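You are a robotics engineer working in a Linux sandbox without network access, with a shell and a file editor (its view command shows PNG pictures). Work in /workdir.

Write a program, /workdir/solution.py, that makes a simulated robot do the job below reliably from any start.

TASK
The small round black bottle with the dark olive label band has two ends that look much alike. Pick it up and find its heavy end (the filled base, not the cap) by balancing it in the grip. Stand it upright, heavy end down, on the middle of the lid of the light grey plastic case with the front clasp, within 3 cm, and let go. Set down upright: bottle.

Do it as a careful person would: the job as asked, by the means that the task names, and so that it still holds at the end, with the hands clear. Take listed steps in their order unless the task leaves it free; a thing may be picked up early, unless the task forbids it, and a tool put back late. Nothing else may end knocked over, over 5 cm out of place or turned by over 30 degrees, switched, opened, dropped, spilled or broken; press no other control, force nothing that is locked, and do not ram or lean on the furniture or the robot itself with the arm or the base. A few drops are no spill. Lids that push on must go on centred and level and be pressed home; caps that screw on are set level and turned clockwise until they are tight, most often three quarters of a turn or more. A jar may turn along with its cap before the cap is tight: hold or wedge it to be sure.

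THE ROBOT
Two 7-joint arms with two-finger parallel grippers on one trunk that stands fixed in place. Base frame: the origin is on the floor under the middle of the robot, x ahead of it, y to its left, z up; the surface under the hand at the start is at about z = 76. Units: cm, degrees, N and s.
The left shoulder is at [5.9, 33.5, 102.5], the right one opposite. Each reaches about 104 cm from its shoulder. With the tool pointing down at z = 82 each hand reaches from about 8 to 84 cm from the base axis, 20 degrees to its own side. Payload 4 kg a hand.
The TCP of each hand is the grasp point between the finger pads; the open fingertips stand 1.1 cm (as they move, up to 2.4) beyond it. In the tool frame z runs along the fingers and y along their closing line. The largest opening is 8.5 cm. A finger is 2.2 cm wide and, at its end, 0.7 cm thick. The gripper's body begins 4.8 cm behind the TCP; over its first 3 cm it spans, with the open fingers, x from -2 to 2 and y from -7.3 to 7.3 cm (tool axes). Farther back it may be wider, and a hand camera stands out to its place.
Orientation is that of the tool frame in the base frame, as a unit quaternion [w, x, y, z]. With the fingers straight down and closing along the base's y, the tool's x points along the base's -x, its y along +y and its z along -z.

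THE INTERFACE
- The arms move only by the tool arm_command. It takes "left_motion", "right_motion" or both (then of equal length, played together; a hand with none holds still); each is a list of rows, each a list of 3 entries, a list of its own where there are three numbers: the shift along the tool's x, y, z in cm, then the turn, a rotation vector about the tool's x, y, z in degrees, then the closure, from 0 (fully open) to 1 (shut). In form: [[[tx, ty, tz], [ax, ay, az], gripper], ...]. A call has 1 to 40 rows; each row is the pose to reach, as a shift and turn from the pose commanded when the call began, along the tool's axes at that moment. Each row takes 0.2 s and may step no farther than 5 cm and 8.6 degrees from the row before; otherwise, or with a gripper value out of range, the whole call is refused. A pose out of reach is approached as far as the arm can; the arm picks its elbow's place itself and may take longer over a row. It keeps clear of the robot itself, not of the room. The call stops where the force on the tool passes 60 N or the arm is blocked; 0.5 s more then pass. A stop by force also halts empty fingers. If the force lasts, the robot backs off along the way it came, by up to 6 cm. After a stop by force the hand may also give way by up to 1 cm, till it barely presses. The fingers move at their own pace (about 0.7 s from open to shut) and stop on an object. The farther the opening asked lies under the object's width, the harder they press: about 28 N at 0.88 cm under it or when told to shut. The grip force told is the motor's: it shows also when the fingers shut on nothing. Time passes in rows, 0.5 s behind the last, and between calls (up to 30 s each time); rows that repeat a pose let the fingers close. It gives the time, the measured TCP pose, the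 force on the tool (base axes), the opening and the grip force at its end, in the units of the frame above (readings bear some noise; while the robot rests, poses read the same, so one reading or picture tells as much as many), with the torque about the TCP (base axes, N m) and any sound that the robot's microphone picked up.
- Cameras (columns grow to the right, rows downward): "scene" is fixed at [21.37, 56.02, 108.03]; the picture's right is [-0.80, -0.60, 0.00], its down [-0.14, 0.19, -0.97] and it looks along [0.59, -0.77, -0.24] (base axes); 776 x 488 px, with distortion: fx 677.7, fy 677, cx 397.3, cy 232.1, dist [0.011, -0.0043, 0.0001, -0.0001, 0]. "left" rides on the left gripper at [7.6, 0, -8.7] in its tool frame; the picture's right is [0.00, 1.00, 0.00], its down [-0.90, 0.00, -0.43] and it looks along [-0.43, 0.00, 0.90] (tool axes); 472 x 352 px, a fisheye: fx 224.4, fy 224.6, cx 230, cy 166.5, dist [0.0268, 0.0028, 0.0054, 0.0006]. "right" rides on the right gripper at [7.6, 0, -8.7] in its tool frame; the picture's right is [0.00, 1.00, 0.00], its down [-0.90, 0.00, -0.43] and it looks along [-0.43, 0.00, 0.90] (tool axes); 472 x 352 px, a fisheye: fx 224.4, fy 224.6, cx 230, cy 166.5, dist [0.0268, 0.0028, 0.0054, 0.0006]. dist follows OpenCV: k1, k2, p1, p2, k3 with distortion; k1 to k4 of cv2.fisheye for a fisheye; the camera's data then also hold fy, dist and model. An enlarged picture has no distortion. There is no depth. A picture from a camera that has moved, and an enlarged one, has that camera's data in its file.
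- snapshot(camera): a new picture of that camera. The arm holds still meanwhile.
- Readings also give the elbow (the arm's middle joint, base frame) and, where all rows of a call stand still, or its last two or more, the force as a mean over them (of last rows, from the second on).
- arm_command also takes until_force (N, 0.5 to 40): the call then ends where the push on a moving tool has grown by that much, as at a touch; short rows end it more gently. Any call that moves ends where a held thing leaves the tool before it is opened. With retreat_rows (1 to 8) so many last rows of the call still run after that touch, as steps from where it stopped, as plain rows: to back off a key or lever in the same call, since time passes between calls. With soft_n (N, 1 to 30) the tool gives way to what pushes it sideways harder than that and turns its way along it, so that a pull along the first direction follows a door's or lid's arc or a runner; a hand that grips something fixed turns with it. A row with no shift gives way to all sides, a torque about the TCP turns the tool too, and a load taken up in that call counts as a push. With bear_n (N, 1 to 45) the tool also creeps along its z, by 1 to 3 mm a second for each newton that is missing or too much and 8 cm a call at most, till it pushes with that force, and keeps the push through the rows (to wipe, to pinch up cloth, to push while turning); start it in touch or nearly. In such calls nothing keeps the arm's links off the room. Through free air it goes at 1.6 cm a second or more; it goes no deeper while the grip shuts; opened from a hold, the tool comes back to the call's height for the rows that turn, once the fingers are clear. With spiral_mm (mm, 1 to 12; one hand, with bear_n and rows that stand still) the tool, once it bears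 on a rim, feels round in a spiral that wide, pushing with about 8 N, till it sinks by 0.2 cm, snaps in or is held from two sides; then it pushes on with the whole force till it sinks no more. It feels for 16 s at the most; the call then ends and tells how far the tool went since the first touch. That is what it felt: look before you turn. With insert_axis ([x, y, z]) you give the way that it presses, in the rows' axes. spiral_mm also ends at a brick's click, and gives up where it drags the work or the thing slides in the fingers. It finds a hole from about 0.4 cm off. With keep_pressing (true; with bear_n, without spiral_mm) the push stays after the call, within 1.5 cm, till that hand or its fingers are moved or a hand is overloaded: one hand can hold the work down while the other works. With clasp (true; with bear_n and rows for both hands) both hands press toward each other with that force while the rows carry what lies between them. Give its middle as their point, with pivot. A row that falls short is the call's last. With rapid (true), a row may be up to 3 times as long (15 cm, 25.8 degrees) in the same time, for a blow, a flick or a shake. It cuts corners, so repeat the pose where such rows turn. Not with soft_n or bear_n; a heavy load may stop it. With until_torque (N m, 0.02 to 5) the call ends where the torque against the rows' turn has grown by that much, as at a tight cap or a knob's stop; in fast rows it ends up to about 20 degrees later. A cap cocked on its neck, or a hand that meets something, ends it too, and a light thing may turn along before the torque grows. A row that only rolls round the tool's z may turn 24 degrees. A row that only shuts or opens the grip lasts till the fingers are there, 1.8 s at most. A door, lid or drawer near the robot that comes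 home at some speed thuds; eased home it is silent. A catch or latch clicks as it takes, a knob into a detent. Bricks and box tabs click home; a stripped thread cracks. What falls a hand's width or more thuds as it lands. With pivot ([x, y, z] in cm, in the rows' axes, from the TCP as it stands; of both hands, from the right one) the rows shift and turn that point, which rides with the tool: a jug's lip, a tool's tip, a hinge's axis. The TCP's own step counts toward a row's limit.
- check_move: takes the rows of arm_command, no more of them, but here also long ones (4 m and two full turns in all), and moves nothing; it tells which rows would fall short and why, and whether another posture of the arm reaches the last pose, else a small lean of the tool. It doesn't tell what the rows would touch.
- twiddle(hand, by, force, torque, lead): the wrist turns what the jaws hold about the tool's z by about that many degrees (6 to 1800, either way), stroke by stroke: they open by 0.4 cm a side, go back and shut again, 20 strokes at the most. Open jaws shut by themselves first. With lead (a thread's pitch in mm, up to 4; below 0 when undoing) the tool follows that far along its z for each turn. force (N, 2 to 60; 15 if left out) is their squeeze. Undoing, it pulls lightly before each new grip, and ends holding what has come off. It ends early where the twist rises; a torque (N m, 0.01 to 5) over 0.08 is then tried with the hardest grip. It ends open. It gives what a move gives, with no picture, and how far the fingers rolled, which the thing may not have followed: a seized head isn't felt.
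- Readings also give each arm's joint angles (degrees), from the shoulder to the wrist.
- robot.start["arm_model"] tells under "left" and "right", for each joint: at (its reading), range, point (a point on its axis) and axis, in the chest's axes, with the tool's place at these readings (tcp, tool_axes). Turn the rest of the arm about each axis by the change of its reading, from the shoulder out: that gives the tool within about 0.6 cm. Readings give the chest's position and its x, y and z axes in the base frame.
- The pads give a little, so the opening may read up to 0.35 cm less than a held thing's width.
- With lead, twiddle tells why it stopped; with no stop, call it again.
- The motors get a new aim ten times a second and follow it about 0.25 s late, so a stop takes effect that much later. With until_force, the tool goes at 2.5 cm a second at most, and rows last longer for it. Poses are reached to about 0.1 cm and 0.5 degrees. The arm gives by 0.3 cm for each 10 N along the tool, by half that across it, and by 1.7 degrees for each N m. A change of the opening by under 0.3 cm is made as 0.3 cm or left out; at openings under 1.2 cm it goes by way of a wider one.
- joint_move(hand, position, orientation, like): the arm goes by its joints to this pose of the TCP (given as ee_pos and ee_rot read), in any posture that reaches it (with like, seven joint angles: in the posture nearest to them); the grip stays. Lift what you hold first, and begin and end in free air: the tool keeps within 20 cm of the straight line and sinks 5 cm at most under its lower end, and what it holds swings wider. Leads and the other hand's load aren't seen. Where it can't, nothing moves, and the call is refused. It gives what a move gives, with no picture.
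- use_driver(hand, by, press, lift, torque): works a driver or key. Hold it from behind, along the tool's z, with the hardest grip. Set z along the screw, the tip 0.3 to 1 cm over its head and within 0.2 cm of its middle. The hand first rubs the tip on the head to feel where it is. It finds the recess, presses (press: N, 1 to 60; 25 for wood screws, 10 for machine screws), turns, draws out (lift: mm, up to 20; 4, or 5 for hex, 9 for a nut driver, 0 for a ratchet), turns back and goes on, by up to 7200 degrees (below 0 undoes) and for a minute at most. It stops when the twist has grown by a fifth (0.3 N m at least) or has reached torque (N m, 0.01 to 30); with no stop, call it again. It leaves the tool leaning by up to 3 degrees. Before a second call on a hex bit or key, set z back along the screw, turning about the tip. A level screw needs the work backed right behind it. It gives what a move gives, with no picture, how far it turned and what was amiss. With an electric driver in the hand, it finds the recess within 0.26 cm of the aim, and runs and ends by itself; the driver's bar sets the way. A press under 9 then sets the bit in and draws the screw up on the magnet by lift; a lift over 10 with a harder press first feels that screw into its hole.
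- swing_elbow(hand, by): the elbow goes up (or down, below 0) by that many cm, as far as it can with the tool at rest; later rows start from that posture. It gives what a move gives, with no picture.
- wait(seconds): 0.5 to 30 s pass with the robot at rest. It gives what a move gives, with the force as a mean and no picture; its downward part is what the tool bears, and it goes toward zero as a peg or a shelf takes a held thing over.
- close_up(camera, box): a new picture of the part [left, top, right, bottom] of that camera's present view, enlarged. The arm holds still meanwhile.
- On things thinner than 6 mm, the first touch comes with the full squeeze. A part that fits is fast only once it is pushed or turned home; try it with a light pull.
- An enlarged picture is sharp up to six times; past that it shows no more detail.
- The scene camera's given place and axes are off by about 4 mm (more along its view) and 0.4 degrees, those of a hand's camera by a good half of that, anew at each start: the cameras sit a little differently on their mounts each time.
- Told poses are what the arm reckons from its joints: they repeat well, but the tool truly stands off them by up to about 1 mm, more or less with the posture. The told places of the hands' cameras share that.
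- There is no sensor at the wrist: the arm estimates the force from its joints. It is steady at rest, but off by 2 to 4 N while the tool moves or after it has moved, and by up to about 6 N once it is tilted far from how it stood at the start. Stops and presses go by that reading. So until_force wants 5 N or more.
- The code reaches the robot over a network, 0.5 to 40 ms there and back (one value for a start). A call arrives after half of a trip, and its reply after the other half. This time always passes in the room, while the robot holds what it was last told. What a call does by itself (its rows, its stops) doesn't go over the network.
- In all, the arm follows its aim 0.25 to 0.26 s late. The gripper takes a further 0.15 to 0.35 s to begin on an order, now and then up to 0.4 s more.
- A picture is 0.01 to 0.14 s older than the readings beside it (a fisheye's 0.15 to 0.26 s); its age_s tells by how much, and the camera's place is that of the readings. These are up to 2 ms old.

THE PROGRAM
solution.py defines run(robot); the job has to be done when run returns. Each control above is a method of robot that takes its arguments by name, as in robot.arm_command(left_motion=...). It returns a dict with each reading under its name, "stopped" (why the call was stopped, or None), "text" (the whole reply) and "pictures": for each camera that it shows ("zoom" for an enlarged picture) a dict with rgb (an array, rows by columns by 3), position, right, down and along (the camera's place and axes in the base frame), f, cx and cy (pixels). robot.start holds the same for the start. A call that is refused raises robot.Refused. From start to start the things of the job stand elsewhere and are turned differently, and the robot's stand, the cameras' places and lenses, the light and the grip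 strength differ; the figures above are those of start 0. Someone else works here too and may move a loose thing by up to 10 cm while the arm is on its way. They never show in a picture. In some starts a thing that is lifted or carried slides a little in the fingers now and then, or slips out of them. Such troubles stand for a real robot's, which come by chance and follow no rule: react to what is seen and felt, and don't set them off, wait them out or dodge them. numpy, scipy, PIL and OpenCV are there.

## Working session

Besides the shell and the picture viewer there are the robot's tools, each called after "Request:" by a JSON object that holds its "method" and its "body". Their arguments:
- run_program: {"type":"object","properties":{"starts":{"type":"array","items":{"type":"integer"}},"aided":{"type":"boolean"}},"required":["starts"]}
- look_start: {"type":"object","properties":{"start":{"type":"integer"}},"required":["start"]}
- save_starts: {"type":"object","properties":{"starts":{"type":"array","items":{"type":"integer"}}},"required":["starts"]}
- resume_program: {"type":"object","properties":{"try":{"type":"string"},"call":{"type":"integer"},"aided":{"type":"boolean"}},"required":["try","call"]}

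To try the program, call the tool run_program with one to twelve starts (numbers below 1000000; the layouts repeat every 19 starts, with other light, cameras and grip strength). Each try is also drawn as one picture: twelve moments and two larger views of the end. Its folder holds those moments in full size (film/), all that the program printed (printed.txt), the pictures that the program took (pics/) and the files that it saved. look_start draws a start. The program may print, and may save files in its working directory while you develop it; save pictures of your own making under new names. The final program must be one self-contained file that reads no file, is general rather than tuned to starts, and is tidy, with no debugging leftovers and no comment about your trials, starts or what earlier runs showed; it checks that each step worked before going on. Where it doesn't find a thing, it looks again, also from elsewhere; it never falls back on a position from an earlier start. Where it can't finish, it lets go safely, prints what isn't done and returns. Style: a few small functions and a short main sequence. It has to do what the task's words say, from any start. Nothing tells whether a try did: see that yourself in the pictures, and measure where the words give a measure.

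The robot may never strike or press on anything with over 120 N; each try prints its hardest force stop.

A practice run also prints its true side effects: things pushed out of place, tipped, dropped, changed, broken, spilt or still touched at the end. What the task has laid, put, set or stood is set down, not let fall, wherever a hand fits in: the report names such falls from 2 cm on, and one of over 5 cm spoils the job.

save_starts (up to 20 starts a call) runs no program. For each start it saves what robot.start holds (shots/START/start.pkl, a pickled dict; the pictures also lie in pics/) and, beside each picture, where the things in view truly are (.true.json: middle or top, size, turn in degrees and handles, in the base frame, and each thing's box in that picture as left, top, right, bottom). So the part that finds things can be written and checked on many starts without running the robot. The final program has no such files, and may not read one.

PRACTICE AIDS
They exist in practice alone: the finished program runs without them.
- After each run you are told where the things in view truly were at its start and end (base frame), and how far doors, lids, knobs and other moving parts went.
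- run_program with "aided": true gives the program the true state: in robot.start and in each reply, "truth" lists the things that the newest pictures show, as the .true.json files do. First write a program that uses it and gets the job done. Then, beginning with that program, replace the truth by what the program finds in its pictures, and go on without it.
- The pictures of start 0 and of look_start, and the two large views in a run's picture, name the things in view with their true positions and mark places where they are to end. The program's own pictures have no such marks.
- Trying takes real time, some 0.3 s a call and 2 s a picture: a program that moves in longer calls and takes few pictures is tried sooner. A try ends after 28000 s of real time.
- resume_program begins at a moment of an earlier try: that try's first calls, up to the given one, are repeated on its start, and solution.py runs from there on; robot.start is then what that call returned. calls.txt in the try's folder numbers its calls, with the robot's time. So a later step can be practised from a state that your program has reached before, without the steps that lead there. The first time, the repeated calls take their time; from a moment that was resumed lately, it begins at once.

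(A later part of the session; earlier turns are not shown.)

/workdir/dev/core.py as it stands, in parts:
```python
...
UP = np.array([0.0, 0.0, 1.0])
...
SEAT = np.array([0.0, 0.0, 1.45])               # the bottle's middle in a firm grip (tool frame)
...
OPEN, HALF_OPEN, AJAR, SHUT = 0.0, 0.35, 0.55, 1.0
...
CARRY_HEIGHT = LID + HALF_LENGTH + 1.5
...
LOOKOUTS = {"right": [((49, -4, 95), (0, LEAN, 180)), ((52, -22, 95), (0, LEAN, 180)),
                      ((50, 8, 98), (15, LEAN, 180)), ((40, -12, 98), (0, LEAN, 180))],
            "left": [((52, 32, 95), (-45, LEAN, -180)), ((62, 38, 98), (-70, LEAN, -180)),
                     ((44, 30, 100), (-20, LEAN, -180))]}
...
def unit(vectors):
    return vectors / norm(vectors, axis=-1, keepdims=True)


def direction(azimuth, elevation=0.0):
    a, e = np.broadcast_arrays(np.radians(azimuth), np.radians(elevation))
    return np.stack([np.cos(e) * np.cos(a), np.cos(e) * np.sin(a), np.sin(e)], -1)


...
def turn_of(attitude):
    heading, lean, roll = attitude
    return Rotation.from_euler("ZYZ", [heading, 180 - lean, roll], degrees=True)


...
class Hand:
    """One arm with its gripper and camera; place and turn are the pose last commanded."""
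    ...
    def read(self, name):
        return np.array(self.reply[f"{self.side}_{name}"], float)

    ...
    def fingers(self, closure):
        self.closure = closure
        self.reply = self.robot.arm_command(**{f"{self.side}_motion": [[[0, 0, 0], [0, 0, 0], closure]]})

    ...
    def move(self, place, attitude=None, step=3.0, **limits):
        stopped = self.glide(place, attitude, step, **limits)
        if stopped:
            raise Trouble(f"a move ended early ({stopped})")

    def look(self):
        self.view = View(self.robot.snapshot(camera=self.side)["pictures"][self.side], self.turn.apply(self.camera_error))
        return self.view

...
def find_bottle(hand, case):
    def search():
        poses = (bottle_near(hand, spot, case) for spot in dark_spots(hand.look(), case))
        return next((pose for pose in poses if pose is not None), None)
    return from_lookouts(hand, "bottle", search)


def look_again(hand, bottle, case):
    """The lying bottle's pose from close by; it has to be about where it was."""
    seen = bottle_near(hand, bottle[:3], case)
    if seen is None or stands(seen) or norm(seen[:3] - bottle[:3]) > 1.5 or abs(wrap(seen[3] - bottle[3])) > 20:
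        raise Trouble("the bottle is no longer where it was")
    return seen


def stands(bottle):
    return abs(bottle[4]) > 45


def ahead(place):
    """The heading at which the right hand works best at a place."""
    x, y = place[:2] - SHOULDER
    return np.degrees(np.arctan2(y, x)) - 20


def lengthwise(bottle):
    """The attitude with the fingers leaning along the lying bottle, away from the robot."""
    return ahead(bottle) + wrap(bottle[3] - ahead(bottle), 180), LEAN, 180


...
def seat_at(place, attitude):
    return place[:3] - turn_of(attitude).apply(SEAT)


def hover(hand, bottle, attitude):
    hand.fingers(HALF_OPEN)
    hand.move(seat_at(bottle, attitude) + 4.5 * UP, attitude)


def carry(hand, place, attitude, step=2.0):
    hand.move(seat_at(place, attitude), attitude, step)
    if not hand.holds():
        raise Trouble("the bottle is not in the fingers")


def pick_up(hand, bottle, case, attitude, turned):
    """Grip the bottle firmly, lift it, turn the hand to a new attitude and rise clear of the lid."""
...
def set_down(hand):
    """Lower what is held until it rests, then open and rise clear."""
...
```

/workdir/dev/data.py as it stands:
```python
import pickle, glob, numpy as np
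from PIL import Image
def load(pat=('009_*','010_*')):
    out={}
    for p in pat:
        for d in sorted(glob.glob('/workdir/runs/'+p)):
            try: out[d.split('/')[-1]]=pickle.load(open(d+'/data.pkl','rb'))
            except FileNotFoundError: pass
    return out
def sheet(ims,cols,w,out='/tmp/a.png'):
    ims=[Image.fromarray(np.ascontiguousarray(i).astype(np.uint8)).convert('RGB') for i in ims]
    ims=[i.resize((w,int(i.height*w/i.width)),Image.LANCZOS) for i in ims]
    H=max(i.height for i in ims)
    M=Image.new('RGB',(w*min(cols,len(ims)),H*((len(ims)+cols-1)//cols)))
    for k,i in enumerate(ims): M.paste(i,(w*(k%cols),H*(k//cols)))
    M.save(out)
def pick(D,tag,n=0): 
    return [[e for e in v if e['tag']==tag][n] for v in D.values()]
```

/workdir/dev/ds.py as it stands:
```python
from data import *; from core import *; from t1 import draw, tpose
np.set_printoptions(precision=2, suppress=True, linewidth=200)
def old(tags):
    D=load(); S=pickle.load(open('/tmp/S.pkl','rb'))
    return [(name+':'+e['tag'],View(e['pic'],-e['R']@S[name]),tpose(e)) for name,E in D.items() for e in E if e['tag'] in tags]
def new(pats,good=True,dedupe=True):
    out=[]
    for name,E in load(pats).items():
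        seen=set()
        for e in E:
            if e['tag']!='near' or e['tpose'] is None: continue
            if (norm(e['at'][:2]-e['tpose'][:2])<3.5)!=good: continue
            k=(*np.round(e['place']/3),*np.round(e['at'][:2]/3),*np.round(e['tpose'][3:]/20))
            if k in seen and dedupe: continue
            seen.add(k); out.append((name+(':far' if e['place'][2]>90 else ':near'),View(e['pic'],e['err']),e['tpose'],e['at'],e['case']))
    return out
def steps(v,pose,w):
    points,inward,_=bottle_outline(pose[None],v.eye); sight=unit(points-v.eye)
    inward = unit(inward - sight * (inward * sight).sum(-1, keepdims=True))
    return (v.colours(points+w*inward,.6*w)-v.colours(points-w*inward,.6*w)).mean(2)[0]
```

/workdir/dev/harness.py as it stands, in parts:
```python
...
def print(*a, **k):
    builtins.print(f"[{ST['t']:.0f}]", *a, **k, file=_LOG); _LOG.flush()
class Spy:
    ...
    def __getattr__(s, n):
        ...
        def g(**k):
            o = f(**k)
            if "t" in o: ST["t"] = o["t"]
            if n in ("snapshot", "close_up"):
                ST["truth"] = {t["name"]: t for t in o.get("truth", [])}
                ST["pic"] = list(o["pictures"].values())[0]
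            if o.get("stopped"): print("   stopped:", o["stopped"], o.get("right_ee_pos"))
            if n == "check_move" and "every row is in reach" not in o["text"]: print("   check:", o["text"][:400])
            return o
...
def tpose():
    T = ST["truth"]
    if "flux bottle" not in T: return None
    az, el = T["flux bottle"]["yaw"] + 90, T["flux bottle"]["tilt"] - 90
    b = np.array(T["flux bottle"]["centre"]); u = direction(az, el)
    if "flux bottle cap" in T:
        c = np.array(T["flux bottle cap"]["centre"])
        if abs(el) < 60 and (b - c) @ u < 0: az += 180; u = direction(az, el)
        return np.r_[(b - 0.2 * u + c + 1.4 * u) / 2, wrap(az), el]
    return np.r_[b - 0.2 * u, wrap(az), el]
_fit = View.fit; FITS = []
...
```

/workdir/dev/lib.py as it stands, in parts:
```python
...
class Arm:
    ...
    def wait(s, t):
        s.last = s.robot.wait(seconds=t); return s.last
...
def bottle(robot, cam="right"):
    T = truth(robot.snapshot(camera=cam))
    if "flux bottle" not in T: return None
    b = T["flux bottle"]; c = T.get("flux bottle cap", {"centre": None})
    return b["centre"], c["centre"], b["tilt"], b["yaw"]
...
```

View /tmp/a.png

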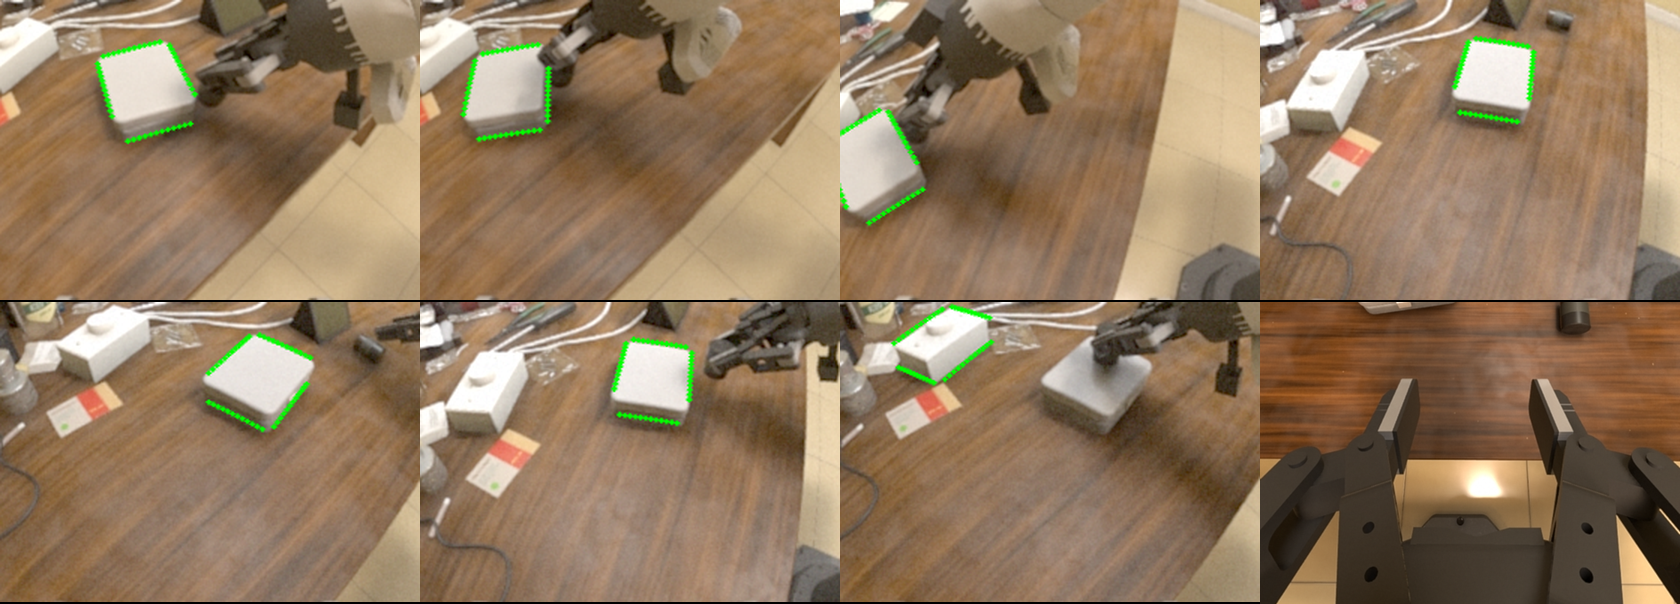

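View /tmp/b.png

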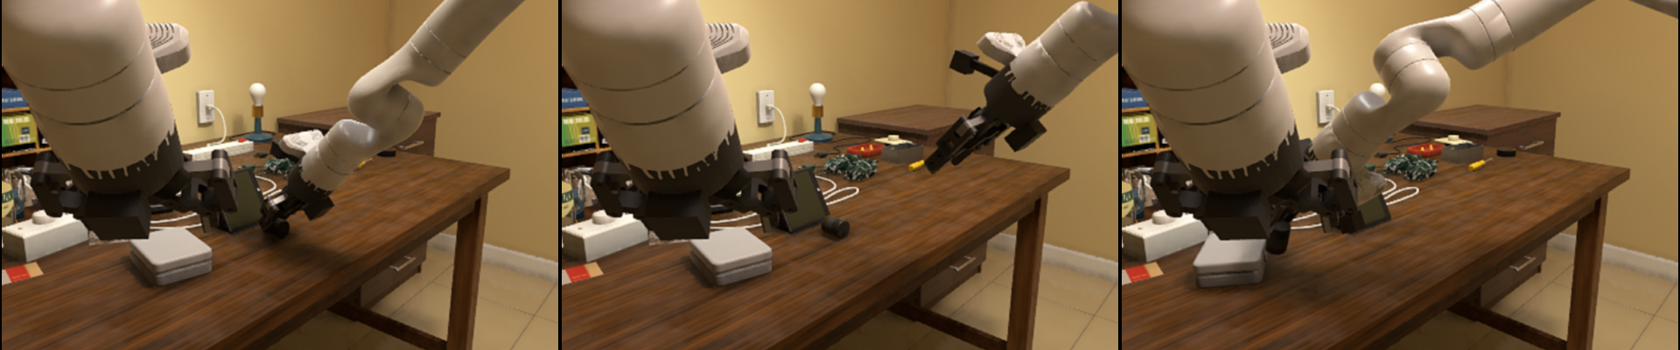

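```bash
cd /workdir/dev; cat > t13.py <<'E'
from ds import *
for name,E in load(['014_*']).items():
    print(name,[e['tpose'] for e in E if e['tag']=='case'][:9])
E
python t13.py; grep -n "near" ../runs/014_start32/log.txt | sed -n '14,17p' | cut -c1-170;  grep "sq 0" ../runs/014_start32/log.txt | awk '{printf "%s:%s ",$3,$4}'; echo; grep "sq 0" ../runs/014_start35/log.txt | awk '{printf "%s:%s ",$3,$4}'; python - <<'E'
import pickle
for i in (13,16,0,1,2): print(pickle.load(open(f'/workdir/shots/{i}/start.pkl','rb'))['right_grip_force'])
E
grep -h "^grip\|^lift\|in hand" ../runs/010_start2[134]/log.txt | cut -c1-200
```

```text
014_start32 [array([72.9 , -6.58, 77.64, -3.  , -1.  ]), array([72.9 , -6.79, 77.64, -4.  , -1.  ]), array([  69.05,   11.29,   81.02, -159.  ,  -74.  ]), array([  77.25,   14.79,   81.12, -159.  ,  -74.  ]), array([  82.65,   19.59,   81.12, -159.  ,  -74.  ]), array([  83.3,   19.6,   78.2, -159. ,  -90. ]), array([  81.1,   19.5,   78.2, -150. ,  -90. ]), array([  81.3,   23. ,   83.7, -150. ,  -90. ]), array([66.8 , 24.34, 77.7 , 65.  ,  0.  ])]
014_start35 [array([ 62.9 , -16.58,  77.64,  -3.  ,  -1.  ]), array([ 63.  , -16.29,  77.7 ,  -4.  ,   0.  ]), array([  61.3,    1.9,   82.8, -157. ,  -90. ]), array([  69.1,    2.9,   82.8, -157. ,  -90. ]), array([  69.1,    2.9,   82.2, -157. ,  -90. ]), array([  69.1,    2.9,   82.2, -157. ,  -90. ])]
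42:[135]    near [71.  -6.5] -> [72.75 -6.78 77.67 -4.57  0.  ] err [-0.15  0.01  0.03 -0.57  1.  ]   [0.3  0.14 0.14]
44:[139]    near [72.75 -6.78] -> [72.92 -6.75 77.67 -3.67  0.  ] err [0.02 0.04 0.03 0.33 1.  ]   [0.58 0.17 0.18]
54:[194]    near [82.  19.5] -> [ 83.01  19.63  78.2    0.31 -90.  ] err [ -0.29   0.03   0.   159.31   0.  ]   [0.2  0.18 0.54]
60:[219]    near [80.5 19. ] -> [ 80.88  19.41  78.2   -3.11 -90.  ] err [ -0.22  -0.09   0.   146.89   0.  ]   [0.14 0.16 0.46]
0.620:2.47 0.620:0.87 0.625:0.23 0.630:3.03 0.620:2.20 0.630:1.97 0.630:3.30 0.630:3.60 0.620:1.93 0.630:1.80 0.630:3.43 0.630:3.37 
0.620:2.37 0.620:0.63 0.625:0.13 0.630:2.23 0.630:2.33 0.620:1.63 0.620:2.27 0.620:2.47 0.630:0.77 0.635:18.50 0.630:1.30 0.630:2.17 0.630:2.17 0.620:2.07 0.0
0.1
0.0
0.1
0.1
grip t 75.6 p [ 67.17 -16.3   78.87] F [-0.58, -0.62, 0.21] M [ 0.15 -0.21 -0.12] w 3.29 gf 44.5 
lift t 77.5 p [ 67.13 -16.27  81.8 ] F [ 0.   0.2 -2.6] M [ 0.07 -0.27 -0.24] w 3.29 gf 43.9 
in hand (array([ 66.3, -16.4,  80.9]), 190.0, 1, array([ 0.,  0., -1.])) [-0.218  0.023  1.422]
in hand (array([70.2,  6.2, 83.7]), 205.0, 1, array([ 0.,  0., -1.])) [-0.241 -0.007  1.402]
grip t 105.1 p [ 67.12 -16.14  78.84] F [-2.28, -1.55, 2.89] M [0.3  0.25 0.14] w 3.26 gf 33.7 
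lift t 107.2 p [ 67.15 -16.1   81.81] F [-0.7  0.5 -2.4] M [ 0.1  -0.03 -0.15] w 3.26 gf 34.1 
in hand (array([ 66.288, -15.912,  80.899]), 195.0, 1, array([ 0.062,  0.062, -0.996])) [-0.176  0.145  1.505]
in hand (array([71.3,  4. , 83.6]), 204.0, 1, array([ 0.,  0., -1.])) [-0.23   0.126  1.442]
grip t 83.5 p [71.95 -6.63 78.85] F [0.08, -1.17, 0.3] M [-0.06  0.33  0.35] w 3.28 gf 20.3 
lift t 85.4 p [71.97 -6.6  81.79] F [ 1.6 -0.4 -0.2] M [-0.22  0.41  0.15] w 3.28 gf 21.1 
in hand (array([71.288, -6.7  , 81.   ]), 188.0, 1, array([ 0.062,  0.   , -0.998])) [-0.311 -0.026  1.544]
in hand (array([73.3, 13.7, 83.7]), 208.0, 1, array([ 0.,  0., -1.])) [-0.291 -0.014  1.449]
```

```bash
cd /workdir/dev; awk '$2>130 && $2<160' ../runs/014_start32/calls.txt | tr '\n' ';'; python - <<'E'
s=open('harness.py').read()
s=s.replace('''            if o.get("stopped"): print("   stopped:", o["stopped"], o.get("right_ee_pos"))
''','''            if o.get("stopped"): print("   stopped:", o["stopped"][28:75], o.get("right_ee_pos"))
            if n == "arm_command" and "right_motion" in k and k["right_motion"][-1][2] > 0.9 and "truth" in o:
                ST["truth"] = {t["name"]: t for t in o["truth"]}; t = tpose()
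                if t is not None:
                    R = Rotation.from_quat(np.roll(o["right_ee_rot"], -1)).inv()
                    print("   held", np.array(o["right_ee_pos"]), "tool", R.apply(t[:3] - o["right_ee_pos"]), R.apply(direction(*t[3:])), o["right_width"], o["right_grip_force"])
''')
open('harness.py','w').write(s)
E
cat > x2.py <<'E'
def run(robot):
    robot = Spy(robot)
    hand = Hand(robot, "right"); hand.attitude = np.array([0, 45, 180.]); hand.camera_error = np.array([0.32, 0.04, 0.18]); hand.turn = turn_of(hand.attitude)
    case = np.array([77.2, 13.2, 80, 166]); bottle = find_bottle(hand, case)
    att = lengthwise(bottle)
    pick_up(hand, bottle, case, att, (att[0], 45, 0))
    att = (ahead(case), 45, 0); p0 = hand.place + hand.turn.apply(SEAT)
    goal = np.r_[case[:2], CARRY_HEIGHT] - 12 * direction(att[0])
    for k in np.linspace(0, 1, 7)[1:]: carry(hand, p0 + (goal - p0) * k, hand.attitude)
    for k in range(5): hand.move(hand.place)
    for k in np.linspace(1, 0, 7)[1:]: carry(hand, p0 + (goal - p0) * k, hand.attitude)
    set_down(hand)
E
cat core.py harness.py x2.py > ../solution.py
```

```text
150 130.4 s arm_command;151 130.4 s check_move;152 131.4 s arm_command;153 131.4 s snapshot;154 132.2 s check_move;155 134.9 s arm_command;156 135.0 s snapshot;157 135.1 s snapshot;158 135.1 s close_up;159 136.6 s arm_command;160 136.7 s check_move;161 139.3 s arm_command;162 139.4 s snapshot;163 139.4 s close_up;164 140.1 s check_move;165 142.8 s arm_command;166 144.6 s arm_command;167 144.7 s check_move;168 146.8 s arm_command;169 146.8 s check_move;170 150.3 s arm_command;171 150.3 s check_move;172 153.4 s arm_command;173 153.5 s check_move;174 154.6 s arm_command;175 154.7 s check_move;176 157.2 s arm_command;177 157.2 s check_move;178 158.2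 s arm_command;179 158.2 s snapshot;180 158.9 s check_move;
```

Request:
{"method": "resume_program", "body": {"try": "014_start32", "call": 155, "aided": true}}

```text
start 32: the program ran to its end; ended at 187 s after 64 calls; force stops 0; side effects: none; picture: runs/015_start32/film.png
truly, at the start (base frame, cm): flux bottle middle [73.1, -6.6, 77.6], turned -93.0 degrees; socket set case middle [76.8, 13.5, 78.0], turned -14.0 degrees; flux bottle cap middle [71.5, -6.5, 77.7], turned -93.0 degrees; desk display middle [82.0, -7.0, 81.0], turned -91.0 degrees; loyalty card middle [92.4, 31.4, 76.0], turned -101.0 degrees
truly, at the end (base frame, cm): flux bottle middle [71.0, -6.6, 78.0], turned 96.0 degrees; socket set case middle [76.8, 13.5, 78.0], turned -14.0 degrees; flux bottle cap middle [71.0, -6.6, 79.6], turned 96.0 degrees; desk display middle [82.0, -7.0, 81.0], turned -91.0 degrees; extension cord middle [92.0, -15.3, 76.4]; extension cord middle [96.0, -1.7, 76.6]; long screwdriver middle [102.4, 8.0, 77.1], turned 67.0 degrees; screw bag middle [94.5, 13.9, 76.5], its own corners [[89.8, 12.5, 76.5], [95.9, 9.2, 76.4], [99.0, 15.1, 76.5], [93.1, 18.3, 76.6]], 100% lying open; extension cord socket middle [99.2, -24.4, 77.2], turned 20.0 degrees; wire stripper handle middle [105.6, 2.1, 76.5], turned to 0.0 degrees (shut 0.0, open 18.0); white dimmer knob middle [99.2, 22.6, 81.4], turned to 0.0 degrees (shut 0.0, open 300.0); white dimmer middle [99.2, 22.6, 79.3], turned -82.0 degrees; cord label card middle [110.4, -9.4, 76.0], its own corners [[106.9, -5.9, 76.0], [106.5, -12.5, 76.0], [113.9, -13.0, 76.0], [114.3, -6.4, 76.0]], 100% lying open; white metal box middle [99.3, 21.8, 78.0], turned -82.0 degrees; string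 light bundle middle [94.6, -41.2, 78.2], turned -78.0 degrees; loyalty card middle [92.4, 31.4, 76.0], turned -101.0 degrees
truly, parts that move: wire stripper handle turns from 0 (shut) to 18 (open) degrees: 0 at the start, 0 to 0 on the way, 0 at the end; spinner wheel turns from 0 (shut) to 360 (open) degrees: -0 at the start, -0 to -0 on the way, -0 at the end; near clamp screw turns from 720 (shut) to 0 (open) degrees: 0 at the start, 0 to 0 on the way, 0 at the end; clamp strap slides from 2 (shut) to 0 (open) mm: 0.1 at the start, 0.1 to 0.1 on the way, 0.1 at the end; far clamp screw turns from 720 (shut) to 0 (open) degrees: 0 at the start, 0 to 0 on the way, 0 at the end; white dimmer knob turns from 0 (shut) to 300 (open) degrees: 0 at the start, 0 to 0 on the way, 0 at the end
```

```bash
cd /workdir; cut -c1-150 runs/015_*/log.txt
```

```text
[136]    near [71.  -6.5] -> [ 72.74  -6.7   77.67 356.13   0.  ] err [-0.16  0.09  0.03  0.13  1.  ]   [0.31 0.14 0.15]
[141]    near [72.74 -6.7 ] -> [72.92 -6.76 77.67 -3.79  0.  ] err [0.02 0.03 0.03 0.21 1.  ]   [0.59 0.17 0.16]
[147]    held [71.91 -6.72 78.78] tool [-0.1   0.    1.51] [ 0.7  -0.    0.72] 3.28 35.3
[149]    held [71.95 -6.69 81.86] tool [-0.05  0.03  1.54] [ 0.7  -0.    0.72] 3.28 35.9
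[152]    held [70.86 -6.6  81.89] tool [-0.   -0.38  1.15] [ 0.82 -0.56  0.13] 3.28 35.8
[155]    held [69.83 -6.55 81.96] tool [ 1.75 -0.02  3.28] [ 0.81 -0.02  0.59] 3.31 35.5
[156]    held [69.87 -6.55 84.76] tool [ 1.74 -0.02  3.28] [ 0.81 -0.02  0.59] 3.31 35.7
[158]    held [68.99 -3.7  84.71] tool [ 1.75 -0.02  3.27] [ 0.81 -0.02  0.59] 3.31 35.5
[159]    held [68.08 -0.84 84.69] tool [ 1.77 -0.03  3.3 ] [ 0.81 -0.02  0.59] 3.31 35.9
[160]    held [67.22  1.98 84.65] tool [ 1.78 -0.06  3.23] [ 0.82 -0.03  0.57] 3.31 36.0
[161]    held [66.34  4.84 84.65] tool [ 1.75 -0.01  3.26] [ 0.81 -0.02  0.59] 3.31 35.6
[162]    held [65.41  7.69 84.66] tool [ 1.77 -0.01  3.26] [ 0.81 -0.02  0.59] 3.31 35.7
[164]    held [64.54 10.56 84.73] tool [ 1.73 -0.03  3.25] [ 0.81 -0.02  0.59] 3.31 35.8
[164]    held [64.54 10.54 84.74] tool [ 1.74 -0.01  3.26] [ 0.81 -0.02  0.59] 3.31 36.0
[166]    held [64.54 10.54 84.73] tool [ 1.73 -0.01  3.25] [ 0.81 -0.02  0.59] 3.31 35.6
[166]    held [64.54 10.54 84.73] tool [ 1.73 -0.01  3.25] [ 0.81 -0.02  0.59] 3.31 35.9
[167]    held [64.54 10.54 84.73] tool [ 1.73 -0.01  3.25] [ 0.81 -0.02  0.59] 3.31 35.7
[168]    held [64.54 10.54 84.73] tool [ 1.73 -0.01  3.25] [ 0.81 -0.02  0.59] 3.31 35.8
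[170]    held [65.43  7.69 84.72] tool [ 1.76 -0.02  3.28] [ 0.81 -0.03  0.59] 3.31 35.9
[171]    held [66.31  4.83 84.77] tool [ 1.78 -0.06  3.25] [ 0.82 -0.03  0.57] 3.31 36.0
[172]    held [67.21  2.   84.71] tool [ 1.73 -0.08  3.22] [ 0.81 -0.03  0.59] 3.31 35.6
[173]    held [68.12 -0.84 84.69] tool [ 1.72 -0.04  3.27] [ 0.81 -0.03  0.59] 3.31 36.3
[174]    held [69.   -3.7  84.76] tool [ 1.76 -0.08  3.26] [ 0.81 -0.03  0.59] 3.31 36.4
[175]    held [69.9  -6.53 84.76] tool [ 1.76 -0.05  3.26] [ 0.81 -0.03  0.59] 3.31 35.6
[175] >> set_down
[180]    held [69.88 -6.52 82.39] tool [ 1.74 -0.    3.26] [ 0.81 -0.02  0.59] 3.31 35.8
[182]    stopped: ): the force on the tool changed by as much as  [69.96, -6.49, 81.96]
[182]    held [69.96 -6.49 81.96] tool [ 1.8  -0.04  3.23] [ 0.8  -0.02  0.6 ] 3.31 35.9
[184]    stopped: ): the force on the tool changed by as much as  [69.94, -6.58, 81.91]
[184]    held [69.94 -6.58 81.91] tool [ 1.77 -0.08  3.18] [ 0.79 -0.03  0.62] 3.31 36.3
```

```bash
cd /workdir/dev; cat > x2.py <<'E'
def run(robot):
    robot = Spy(robot)
    hand = Hand(robot, "right"); hand.attitude = np.array([0, 45, 180.]); hand.camera_error = np.array([0.32, 0.04, 0.18]); hand.turn = turn_of(hand.attitude)
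    case = np.array([77.2, 13.2, 80, 166]); bottle = find_bottle(hand, case)
    att = lengthwise(bottle)
    hover(hand, bottle, att); bottle = look_again(hand, bottle, case)
    hand.move(seat_at(bottle, att), step=0.5, until_force=12); hand.fingers(SHUT)
    carry(hand, bottle[:3] + 3.2 * UP, att, step=0.5)
    for k in range(4): hand.robot.wait(seconds=1.5); hand.move(hand.place)
    for roll in (150,120,90,60,45,30,15,0): print("roll", roll); carry(hand, bottle[:3] + 3.2 * UP - [2*(1-roll/180),0,0], (att[0], 45, roll))
    for k in range(3): hand.robot.wait(seconds=1.5); hand.move(hand.place)
    set_down(hand)
E
cat core.py harness.py x2.py > ../solution.py
```

```text
(no output)
```

Request:
{"method": "resume_program", "body": {"try": "014_start32", "call": 155, "aided": true}}

```text
start 32: the program crashed; ended at 168 s after 35 calls; force stops 0; side effects: none; picture: runs/016_start32/film.png
truly, at the start (base frame, cm): flux bottle middle [73.1, -6.6, 77.6], turned -93.0 degrees; socket set case middle [76.8, 13.5, 78.0], turned -14.0 degrees; flux bottle cap middle [71.5, -6.5, 77.7], turned -93.0 degrees; desk display middle [82.0, -7.0, 81.0], turned -91.0 degrees; loyalty card middle [92.4, 31.4, 76.0], turned -101.0 degrees
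truly, at the end (base frame, cm): flux bottle middle [77.5, -6.1, 77.7], turned 2.0 degrees; socket set case middle [76.8, 13.5, 78.0], turned -14.0 degrees; flux bottle cap middle [77.6, -7.7, 77.7], turned 2.0 degrees; desk display middle [82.1, -7.0, 81.0], turned -91.0 degrees; extension cord middle [92.0, -15.3, 76.4]; extension cord middle [96.0, -1.7, 76.6]; long screwdriver middle [102.4, 8.0, 77.1], turned 67.0 degrees; screw bag middle [94.5, 13.9, 76.5], its own corners [[89.8, 12.5, 76.5], [95.9, 9.2, 76.4], [99.0, 15.1, 76.5], [93.1, 18.3, 76.6]], 100% lying open; extension cord socket middle [99.2, -24.4, 77.2], turned 20.0 degrees; wire stripper middle [104.6, 4.9, 76.5], turned 68.0 degrees; near clamp screw middle [99.0, 15.8, 78.7], turned to 0.0 degrees (shut 720.0, open 0.0); wire stripper handle middle [105.6, 2.1, 76.5], turned to 0.0 degrees (shut 0.0, open 18.0); clamp strap middle [100.2, 15.9, 78.5], slid to 0.01 (shut 0.2, open 0.0); spinner wheel middle [109.3, -1.6, 76.7], turned to -0.0 degrees (shut 0.0, open 360.0); fidget spinner middle [109.3, -1.6, 76.7], turned 14.0 degrees; cord label card middle [110.4, -9.4, 76.0], its own corners [[106.9, -5.9, 76.0], [106.5, -12.5, 76.0], [113.9, -13.0, 76.0], [114.3, -6.4, 76.0]], 100% lying open
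truly, parts that move: wire stripper handle turns from 0 (shut) to 18 (open) degrees: 0 at the start, 0 to 0 on the way, 0 at the end; spinner wheel turns from 0 (shut) to 360 (open) degrees: -0 at the start, -0 to -0 on the way, -0 at the end; white dimmer knob turns from 0 (shut) to 300 (open) degrees: 0 at the start, 0 to 0 on the way, 0 at the end; near clamp screw turns from 720 (shut) to 0 (open) degrees: 0 at the start, 0 to 0 on the way, 0 at the end; clamp strap slides from 2 (shut) to 0 (open) mm: 0.1 at the start, 0.1 to 0.1 on the way, 0.1 at the end
Traceback (most recent call last):
  File "solution.py", line 581, in run
    for roll in (150,120,90,60,45,30,15,0): print("roll", roll); carry(hand, bottle[:3] + 3.2 * UP - [2*(1-roll/180),0,0], (att[0], 45, roll))
                                                                 ~~~~~^^^^^^^^^^^^^^^^^^^^^^^^^^^^^^^^^^^^^^^^^^^^^^^^^^^^^^^^^^^^^^^^^^^^^^^^
  File "solution.py", line 317, in carry
    hand.move(seat_at(place, attitude), attitude, step)
    ~~~~~~~~~^^^^^^^^^^^^^^^^^^^^^^^^^^^^^^^^^^^^^^^^^^
  File "solution.py", line 113, in move
    raise Trouble(f"a move ended early ({stopped})")
<run_path>.Trouble: a move ended early (stopped in row 6 (right hand): the held thing left the tool; the commanded pose is now the measured one)
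```

```bash
cd /workdir; cut -c1-150 runs/016_*/log.txt
```

```text
[136]    near [71.  -6.5] -> [72.75 -6.69 77.67 -3.73  0.  ] err [-0.14  0.1   0.03  0.27  1.  ]   [0.32 0.14 0.14]
[142]    near [72.75 -6.69] -> [72.93 -6.76 77.67 -3.6   0.  ] err [0.03 0.03 0.03 0.4  1.  ]   [0.57 0.17 0.16]
[147]    held [71.91 -6.71 78.74] tool [-0.07  0.02  1.48] [0.7  0.   0.72] 3.28 35.9
[149]    held [71.94 -6.7  81.92] tool [-0.01  0.03  1.52] [0.7  0.01 0.72] 3.28 36.2
[152]    held [71.93 -6.69 81.9 ] tool [-0.06  0.04  1.51] [0.7  0.01 0.72] 3.28 35.4
[155]    held [71.93 -6.69 81.9 ] tool [-0.06  0.04  1.51] [0.7  0.01 0.72] 3.28 35.8
[158]    held [71.93 -6.69 81.9 ] tool [-0.06  0.04  1.51] [0.7  0.01 0.72] 3.28 35.5
[161]    held [71.93 -6.69 81.9 ] tool [-0.06  0.04  1.51] [0.7  0.01 0.72] 3.28 35.7
[161] roll 150
[163]    held [71.58 -6.63 81.91] tool [-0.05 -0.02  1.51] [ 0.71 -0.04  0.7 ] 3.28 35.3
[163] roll 120
[164]    held [71.28 -6.67 81.9 ] tool [ 0.03 -0.14  1.39] [ 0.79 -0.24  0.56] 3.28 36.1
[164] roll 90
[166]    held [70.91 -6.71 81.92] tool [ 0.06 -0.27  1.17] [ 0.84 -0.51  0.2 ] 3.28 35.9
[166] roll 60
[168]    stopped: ): the held thing left the tool; the commanded  [70.6, -6.68, 82.01]
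[168]    held [70.6  -6.68 82.01] tool [-0.19  2.    7.92] [ 0.9   0.44 -0.07] 0.0 27.0
```

```bash
cd /workdir/dev; python - <<'E'
s=open('harness.py').read()
s=s.replace('''        if abs(el) < 60 and (b - c) @ u < 0: az += 180; u = direction(az, el)
''','''        if abs(el) < 60 and (b - c) @ u < 0: az += 180; u = direction(az, el)
        if unit(b - c) @ u < 0.99: u = unit(b - c); az, el = np.degrees(np.arctan2(u[1], u[0])), np.degrees(np.arcsin(u[2]))
''')
open('harness.py','w').write(s)
E
cat > x2.py <<'E'
def run(robot):
  robot = Spy(robot)
  try:
    hand = Hand(robot, "right"); hand.attitude = np.array([0, 45, 180.]); hand.camera_error = np.array([0.32, 0.04, 0.18]); hand.turn = turn_of(hand.attitude)
    case = np.array([77.2, 13.2, 80, 166]); bottle = find_bottle(hand, case)
    att = lengthwise(bottle)
    hover(hand, bottle, att); bottle = look_again(hand, bottle, case)
    hand.move(seat_at(bottle, att), step=0.5, until_force=12); hand.fingers(SHUT)
    carry(hand, bottle[:3] + 3.2 * UP, att, step=0.5)
    for x in (1,2,3,4,6,8,4,0,4,8,2): carry(hand, bottle[:3] + 3.2 * UP - [x,0,0], att, step=0.5)
    for roll in (150,120,90,60,30,0): print("roll", roll); carry(hand, bottle[:3] + 3.2 * UP - [2,0,0], (att[0], 45, roll))
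    set_down(hand)
  except Trouble as t: print(t)
E
cat core.py harness.py x2.py > ../solution.py
```

```text
(no output)
```

Request:
{"method": "resume_program", "body": {"try": "014_start32", "call": 155, "aided": true}}

```text
start 32: the program ran to its end; ended at 193 s after 58 calls; force stops 0; side effects: none; picture: runs/017_start32/film.png
truly, at the start (base frame, cm): flux bottle middle [73.1, -6.6, 77.6], turned -93.0 degrees; socket set case middle [76.8, 13.5, 78.0], turned -14.0 degrees; flux bottle cap middle [71.5, -6.5, 77.7], turned -93.0 degrees; desk display middle [82.0, -7.0, 81.0], turned -91.0 degrees; loyalty card middle [92.4, 31.4, 76.0], turned -101.0 degrees
truly, at the end (base frame, cm): flux bottle middle [71.2, -6.8, 78.0], turned 99.0 degrees; socket set case middle [76.8, 13.5, 78.0], turned -14.0 degrees; flux bottle cap middle [71.2, -6.8, 79.6], turned 99.0 degrees; desk display middle [82.0, -7.0, 81.0], turned -91.0 degrees; extension cord middle [92.0, -15.3, 76.4]; extension cord middle [96.0, -1.7, 76.6]; long screwdriver middle [102.4, 8.0, 77.1], turned 67.0 degrees; screw bag middle [94.5, 13.9, 76.5], its own corners [[89.8, 12.5, 76.5], [95.9, 9.2, 76.4], [99.0, 15.1, 76.5], [93.1, 18.3, 76.6]], 100% lying open; extension cord socket middle [99.2, -24.4, 77.2], turned 20.0 degrees; wire stripper middle [104.6, 4.9, 76.5], turned 68.0 degrees; wire stripper handle middle [105.6, 2.1, 76.5], turned to 0.0 degrees (shut 0.0, open 18.0); spinner wheel middle [109.3, -1.6, 76.7], turned to -0.0 degrees (shut 0.0, open 360.0); fidget spinner middle [109.3, -1.6, 76.7], turned 14.0 degrees; white dimmer knob middle [99.2, 22.6, 81.4], turned to 0.0 degrees (shut 0.0, open 300.0); white dimmer middle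 [99.2, 22.6, 79.3], turned -82.0 degrees; cord label card middle [110.4, -9.4, 76.0], its own corners [[106.9, -5.9, 76.0], [106.5, -12.5, 76.0], [113.9, -13.0, 76.0], [114.3, -6.4, 76.0]], 100% lying open
truly, parts that move: wire stripper handle turns from 0 (shut) to 18 (open) degrees: 0 at the start, 0 to 0 on the way, 0 at the end; spinner wheel turns from 0 (shut) to 360 (open) degrees: -0 at the start, -0 to -0 on the way, -0 at the end; white dimmer knob turns from 0 (shut) to 300 (open) degrees: 0 at the start, 0 to 0 on the way, 0 at the end; near clamp screw turns from 720 (shut) to 0 (open) degrees: 0 at the start, 0 to 0 on the way, 0 at the end; clamp strap slides from 2 (shut) to 0 (open) mm: 0.1 at the start, 0.1 to 0.1 on the way, 0.1 at the end
```

```bash
cd /workdir; cut -c1-150 runs/017_*/log.txt
```

```text
[136]    near [71.  -6.5] -> [72.75 -6.69 77.67 -3.73  0.  ] err [-0.14  0.1   0.03  0.27  1.  ]   [0.32 0.14 0.14]
[141]    near [72.75 -6.69] -> [73.   -6.77 77.67 -3.51  0.  ] err [0.1  0.02 0.03 0.49 1.  ]   [0.58 0.17 0.16]
[147]    held [71.95 -6.71 78.7 ] tool [-0.08  0.02  1.42] [0.69 0.   0.72] 3.28 35.8
[149]    held [71.95 -6.71 81.92] tool [-0.06  0.02  1.4 ] [0.69 0.   0.72] 3.28 35.8
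[150]    held [70.99 -6.7  81.9 ] tool [-0.    0.03  1.43] [0.69 0.   0.72] 3.28 35.8
[152]    held [69.96 -6.72 81.89] tool [-0.01  0.01  1.41] [0.69 0.   0.72] 3.28 35.8
[153]    held [68.98 -6.63 81.92] tool [-0.08  0.    1.38] [0.69 0.   0.72] 3.28 36.1
[155]    held [67.96 -6.69 81.95] tool [-0.08  0.04  1.42] [0.69 0.   0.72] 3.28 35.6
[156]    held [65.96 -6.68 81.93] tool [-0.07  0.05  1.4 ] [0.69 0.   0.72] 3.28 35.7
[158]    held [63.92 -6.66 81.9 ] tool [-0.02 -0.03  1.41] [0.69 0.   0.72] 3.28 36.0
[160]    held [67.97 -6.66 81.88] tool [-0.05 -0.03  1.36] [0.69 0.   0.72] 3.28 35.7
[163]    held [71.92 -6.64 81.87] tool [-0.07 -0.01  1.46] [0.69 0.   0.72] 3.28 35.7
[165]    held [67.96 -6.67 81.92] tool [-0.07 -0.04  1.39] [0.69 0.   0.72] 3.28 35.5
[168]    held [63.92 -6.67 81.92] tool [-0.04  0.01  1.42] [0.69 0.   0.72] 3.28 35.9
[171]    held [69.93 -6.66 81.87] tool [-0.08 -0.03  1.45] [0.69 0.   0.72] 3.28 36.1
[171] roll 150
[173]    held [69.89 -6.64 81.91] tool [-0.02 -0.02  1.4 ] [ 0.71 -0.04  0.7 ] 3.28 36.0
[173] roll 120
[174]    held [69.98 -6.71 81.91] tool [-0.15 -0.04  1.53] [ 0.65 -0.03  0.76] 3.28 35.8
[174] roll 90
[176]    held [69.96 -6.67 81.89] tool [-0.19 -0.03  1.49] [ 0.66 -0.03  0.75] 3.28 36.0
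[176] roll 60
[178]    held [69.94 -6.67 81.93] tool [-0.17 -0.06  1.52] [ 0.67 -0.04  0.74] 3.28 36.4
[178] roll 30
[180]    held [69.92 -6.69 81.89] tool [-0.14 -0.02  1.53] [ 0.68 -0.02  0.74] 3.28 35.7
[180] roll 0
[182]    held [69.94 -6.7  81.96] tool [-0.2  -0.02  1.55] [0.62 0.   0.79] 3.28 35.7
[182] >> set_down
[186]    held [69.94 -6.69 79.89] tool [-0.06 -0.05  1.46] [ 0.75 -0.02  0.66] 3.28 35.4
[188]    stopped: d): the force on the tool changed by as much as [69.99, -6.72, 79.3]
[188]    held [69.99 -6.72 79.3 ] tool [-0.09 -0.02  1.5 ] [ 0.75 -0.02  0.66] 3.28 35.8
[190]    stopped: ): the force on the tool changed by as much as  [70.0, -6.74, 79.3]
[190]    held [70.   -6.74 79.3 ] tool [-0.08  0.01  1.49] [ 0.75 -0.01  0.66] 3.28 35.7
```

```bash
cd /workdir/dev; grep -h "in hand" ../runs/009*/log.txt ../runs/010*/log.txt | sed 's/.*)) //' | tr '\n' ' '; cat > x3.py <<'E'
def run(robot):
  global SEAT
  robot = Spy(robot)
  hand = Hand(robot, "right"); hand.move(*LOOKOUTS["right"][0])
  for k in range(6):
    try:
      SEAT = np.array([-0.216, 0, 1.416]) if k % 2 else np.array([0, 0, 1.45])
      hand.look(); bottle = tpose(); print("CYCLE", k, bottle)
      if bottle is None: hand.move(*LOOKOUTS["right"][0]); hand.look(); bottle = tpose()
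      att = (ahead(bottle), 45, 180) if stands(bottle) else lengthwise(bottle)
      hover(hand, bottle, att)
      hand.move(seat_at(bottle, att), step=0.5, until_force=12); hand.fingers(SHUT)
      p = bottle[:3] + 3.2 * UP; q = p - [2, 0, 0]; back = (att[0], 45, 0)
      carry(hand, p, att, step=0.5); carry(hand, q, back); carry(hand, q + [0, 0, 2.8], back); carry(hand, q + [-4, 8, 2.8], back); carry(hand, q, back)
      if not stands(bottle): carry(hand, p, att)
    except Trouble as t: print(t)
    set_down(hand)
E
cat core.py harness.py x3.py > ../solution.py
```

```text
[-0.218  0.023  1.422] [-0.241 -0.007  1.402] [-0.176  0.145  1.505] [-0.23   0.126  1.442] [-0.311 -0.026  1.544] [-0.291 -0.014  1.449] [-0.08   0.165  1.453] [-0.115  0.164  1.432] [-0.123 -0.02   1.692] [-0.108 -0.03   1.722] [-0.117 -0.048  1.402] [-0.181  0.058  1.44 ] [-0.276 -0.025  1.424] [-0.311 -0.004  1.393] [-0.429  0.021  1.469] [-0.506 -0.04   1.398] [-0.189  0.02   1.471] [-0.237 -0.031  1.467] [-0.332  0.008  1.464] [-0.315  0.101  1.46 ] grep: ../runs/009*/log.txt: No such file or directory
```

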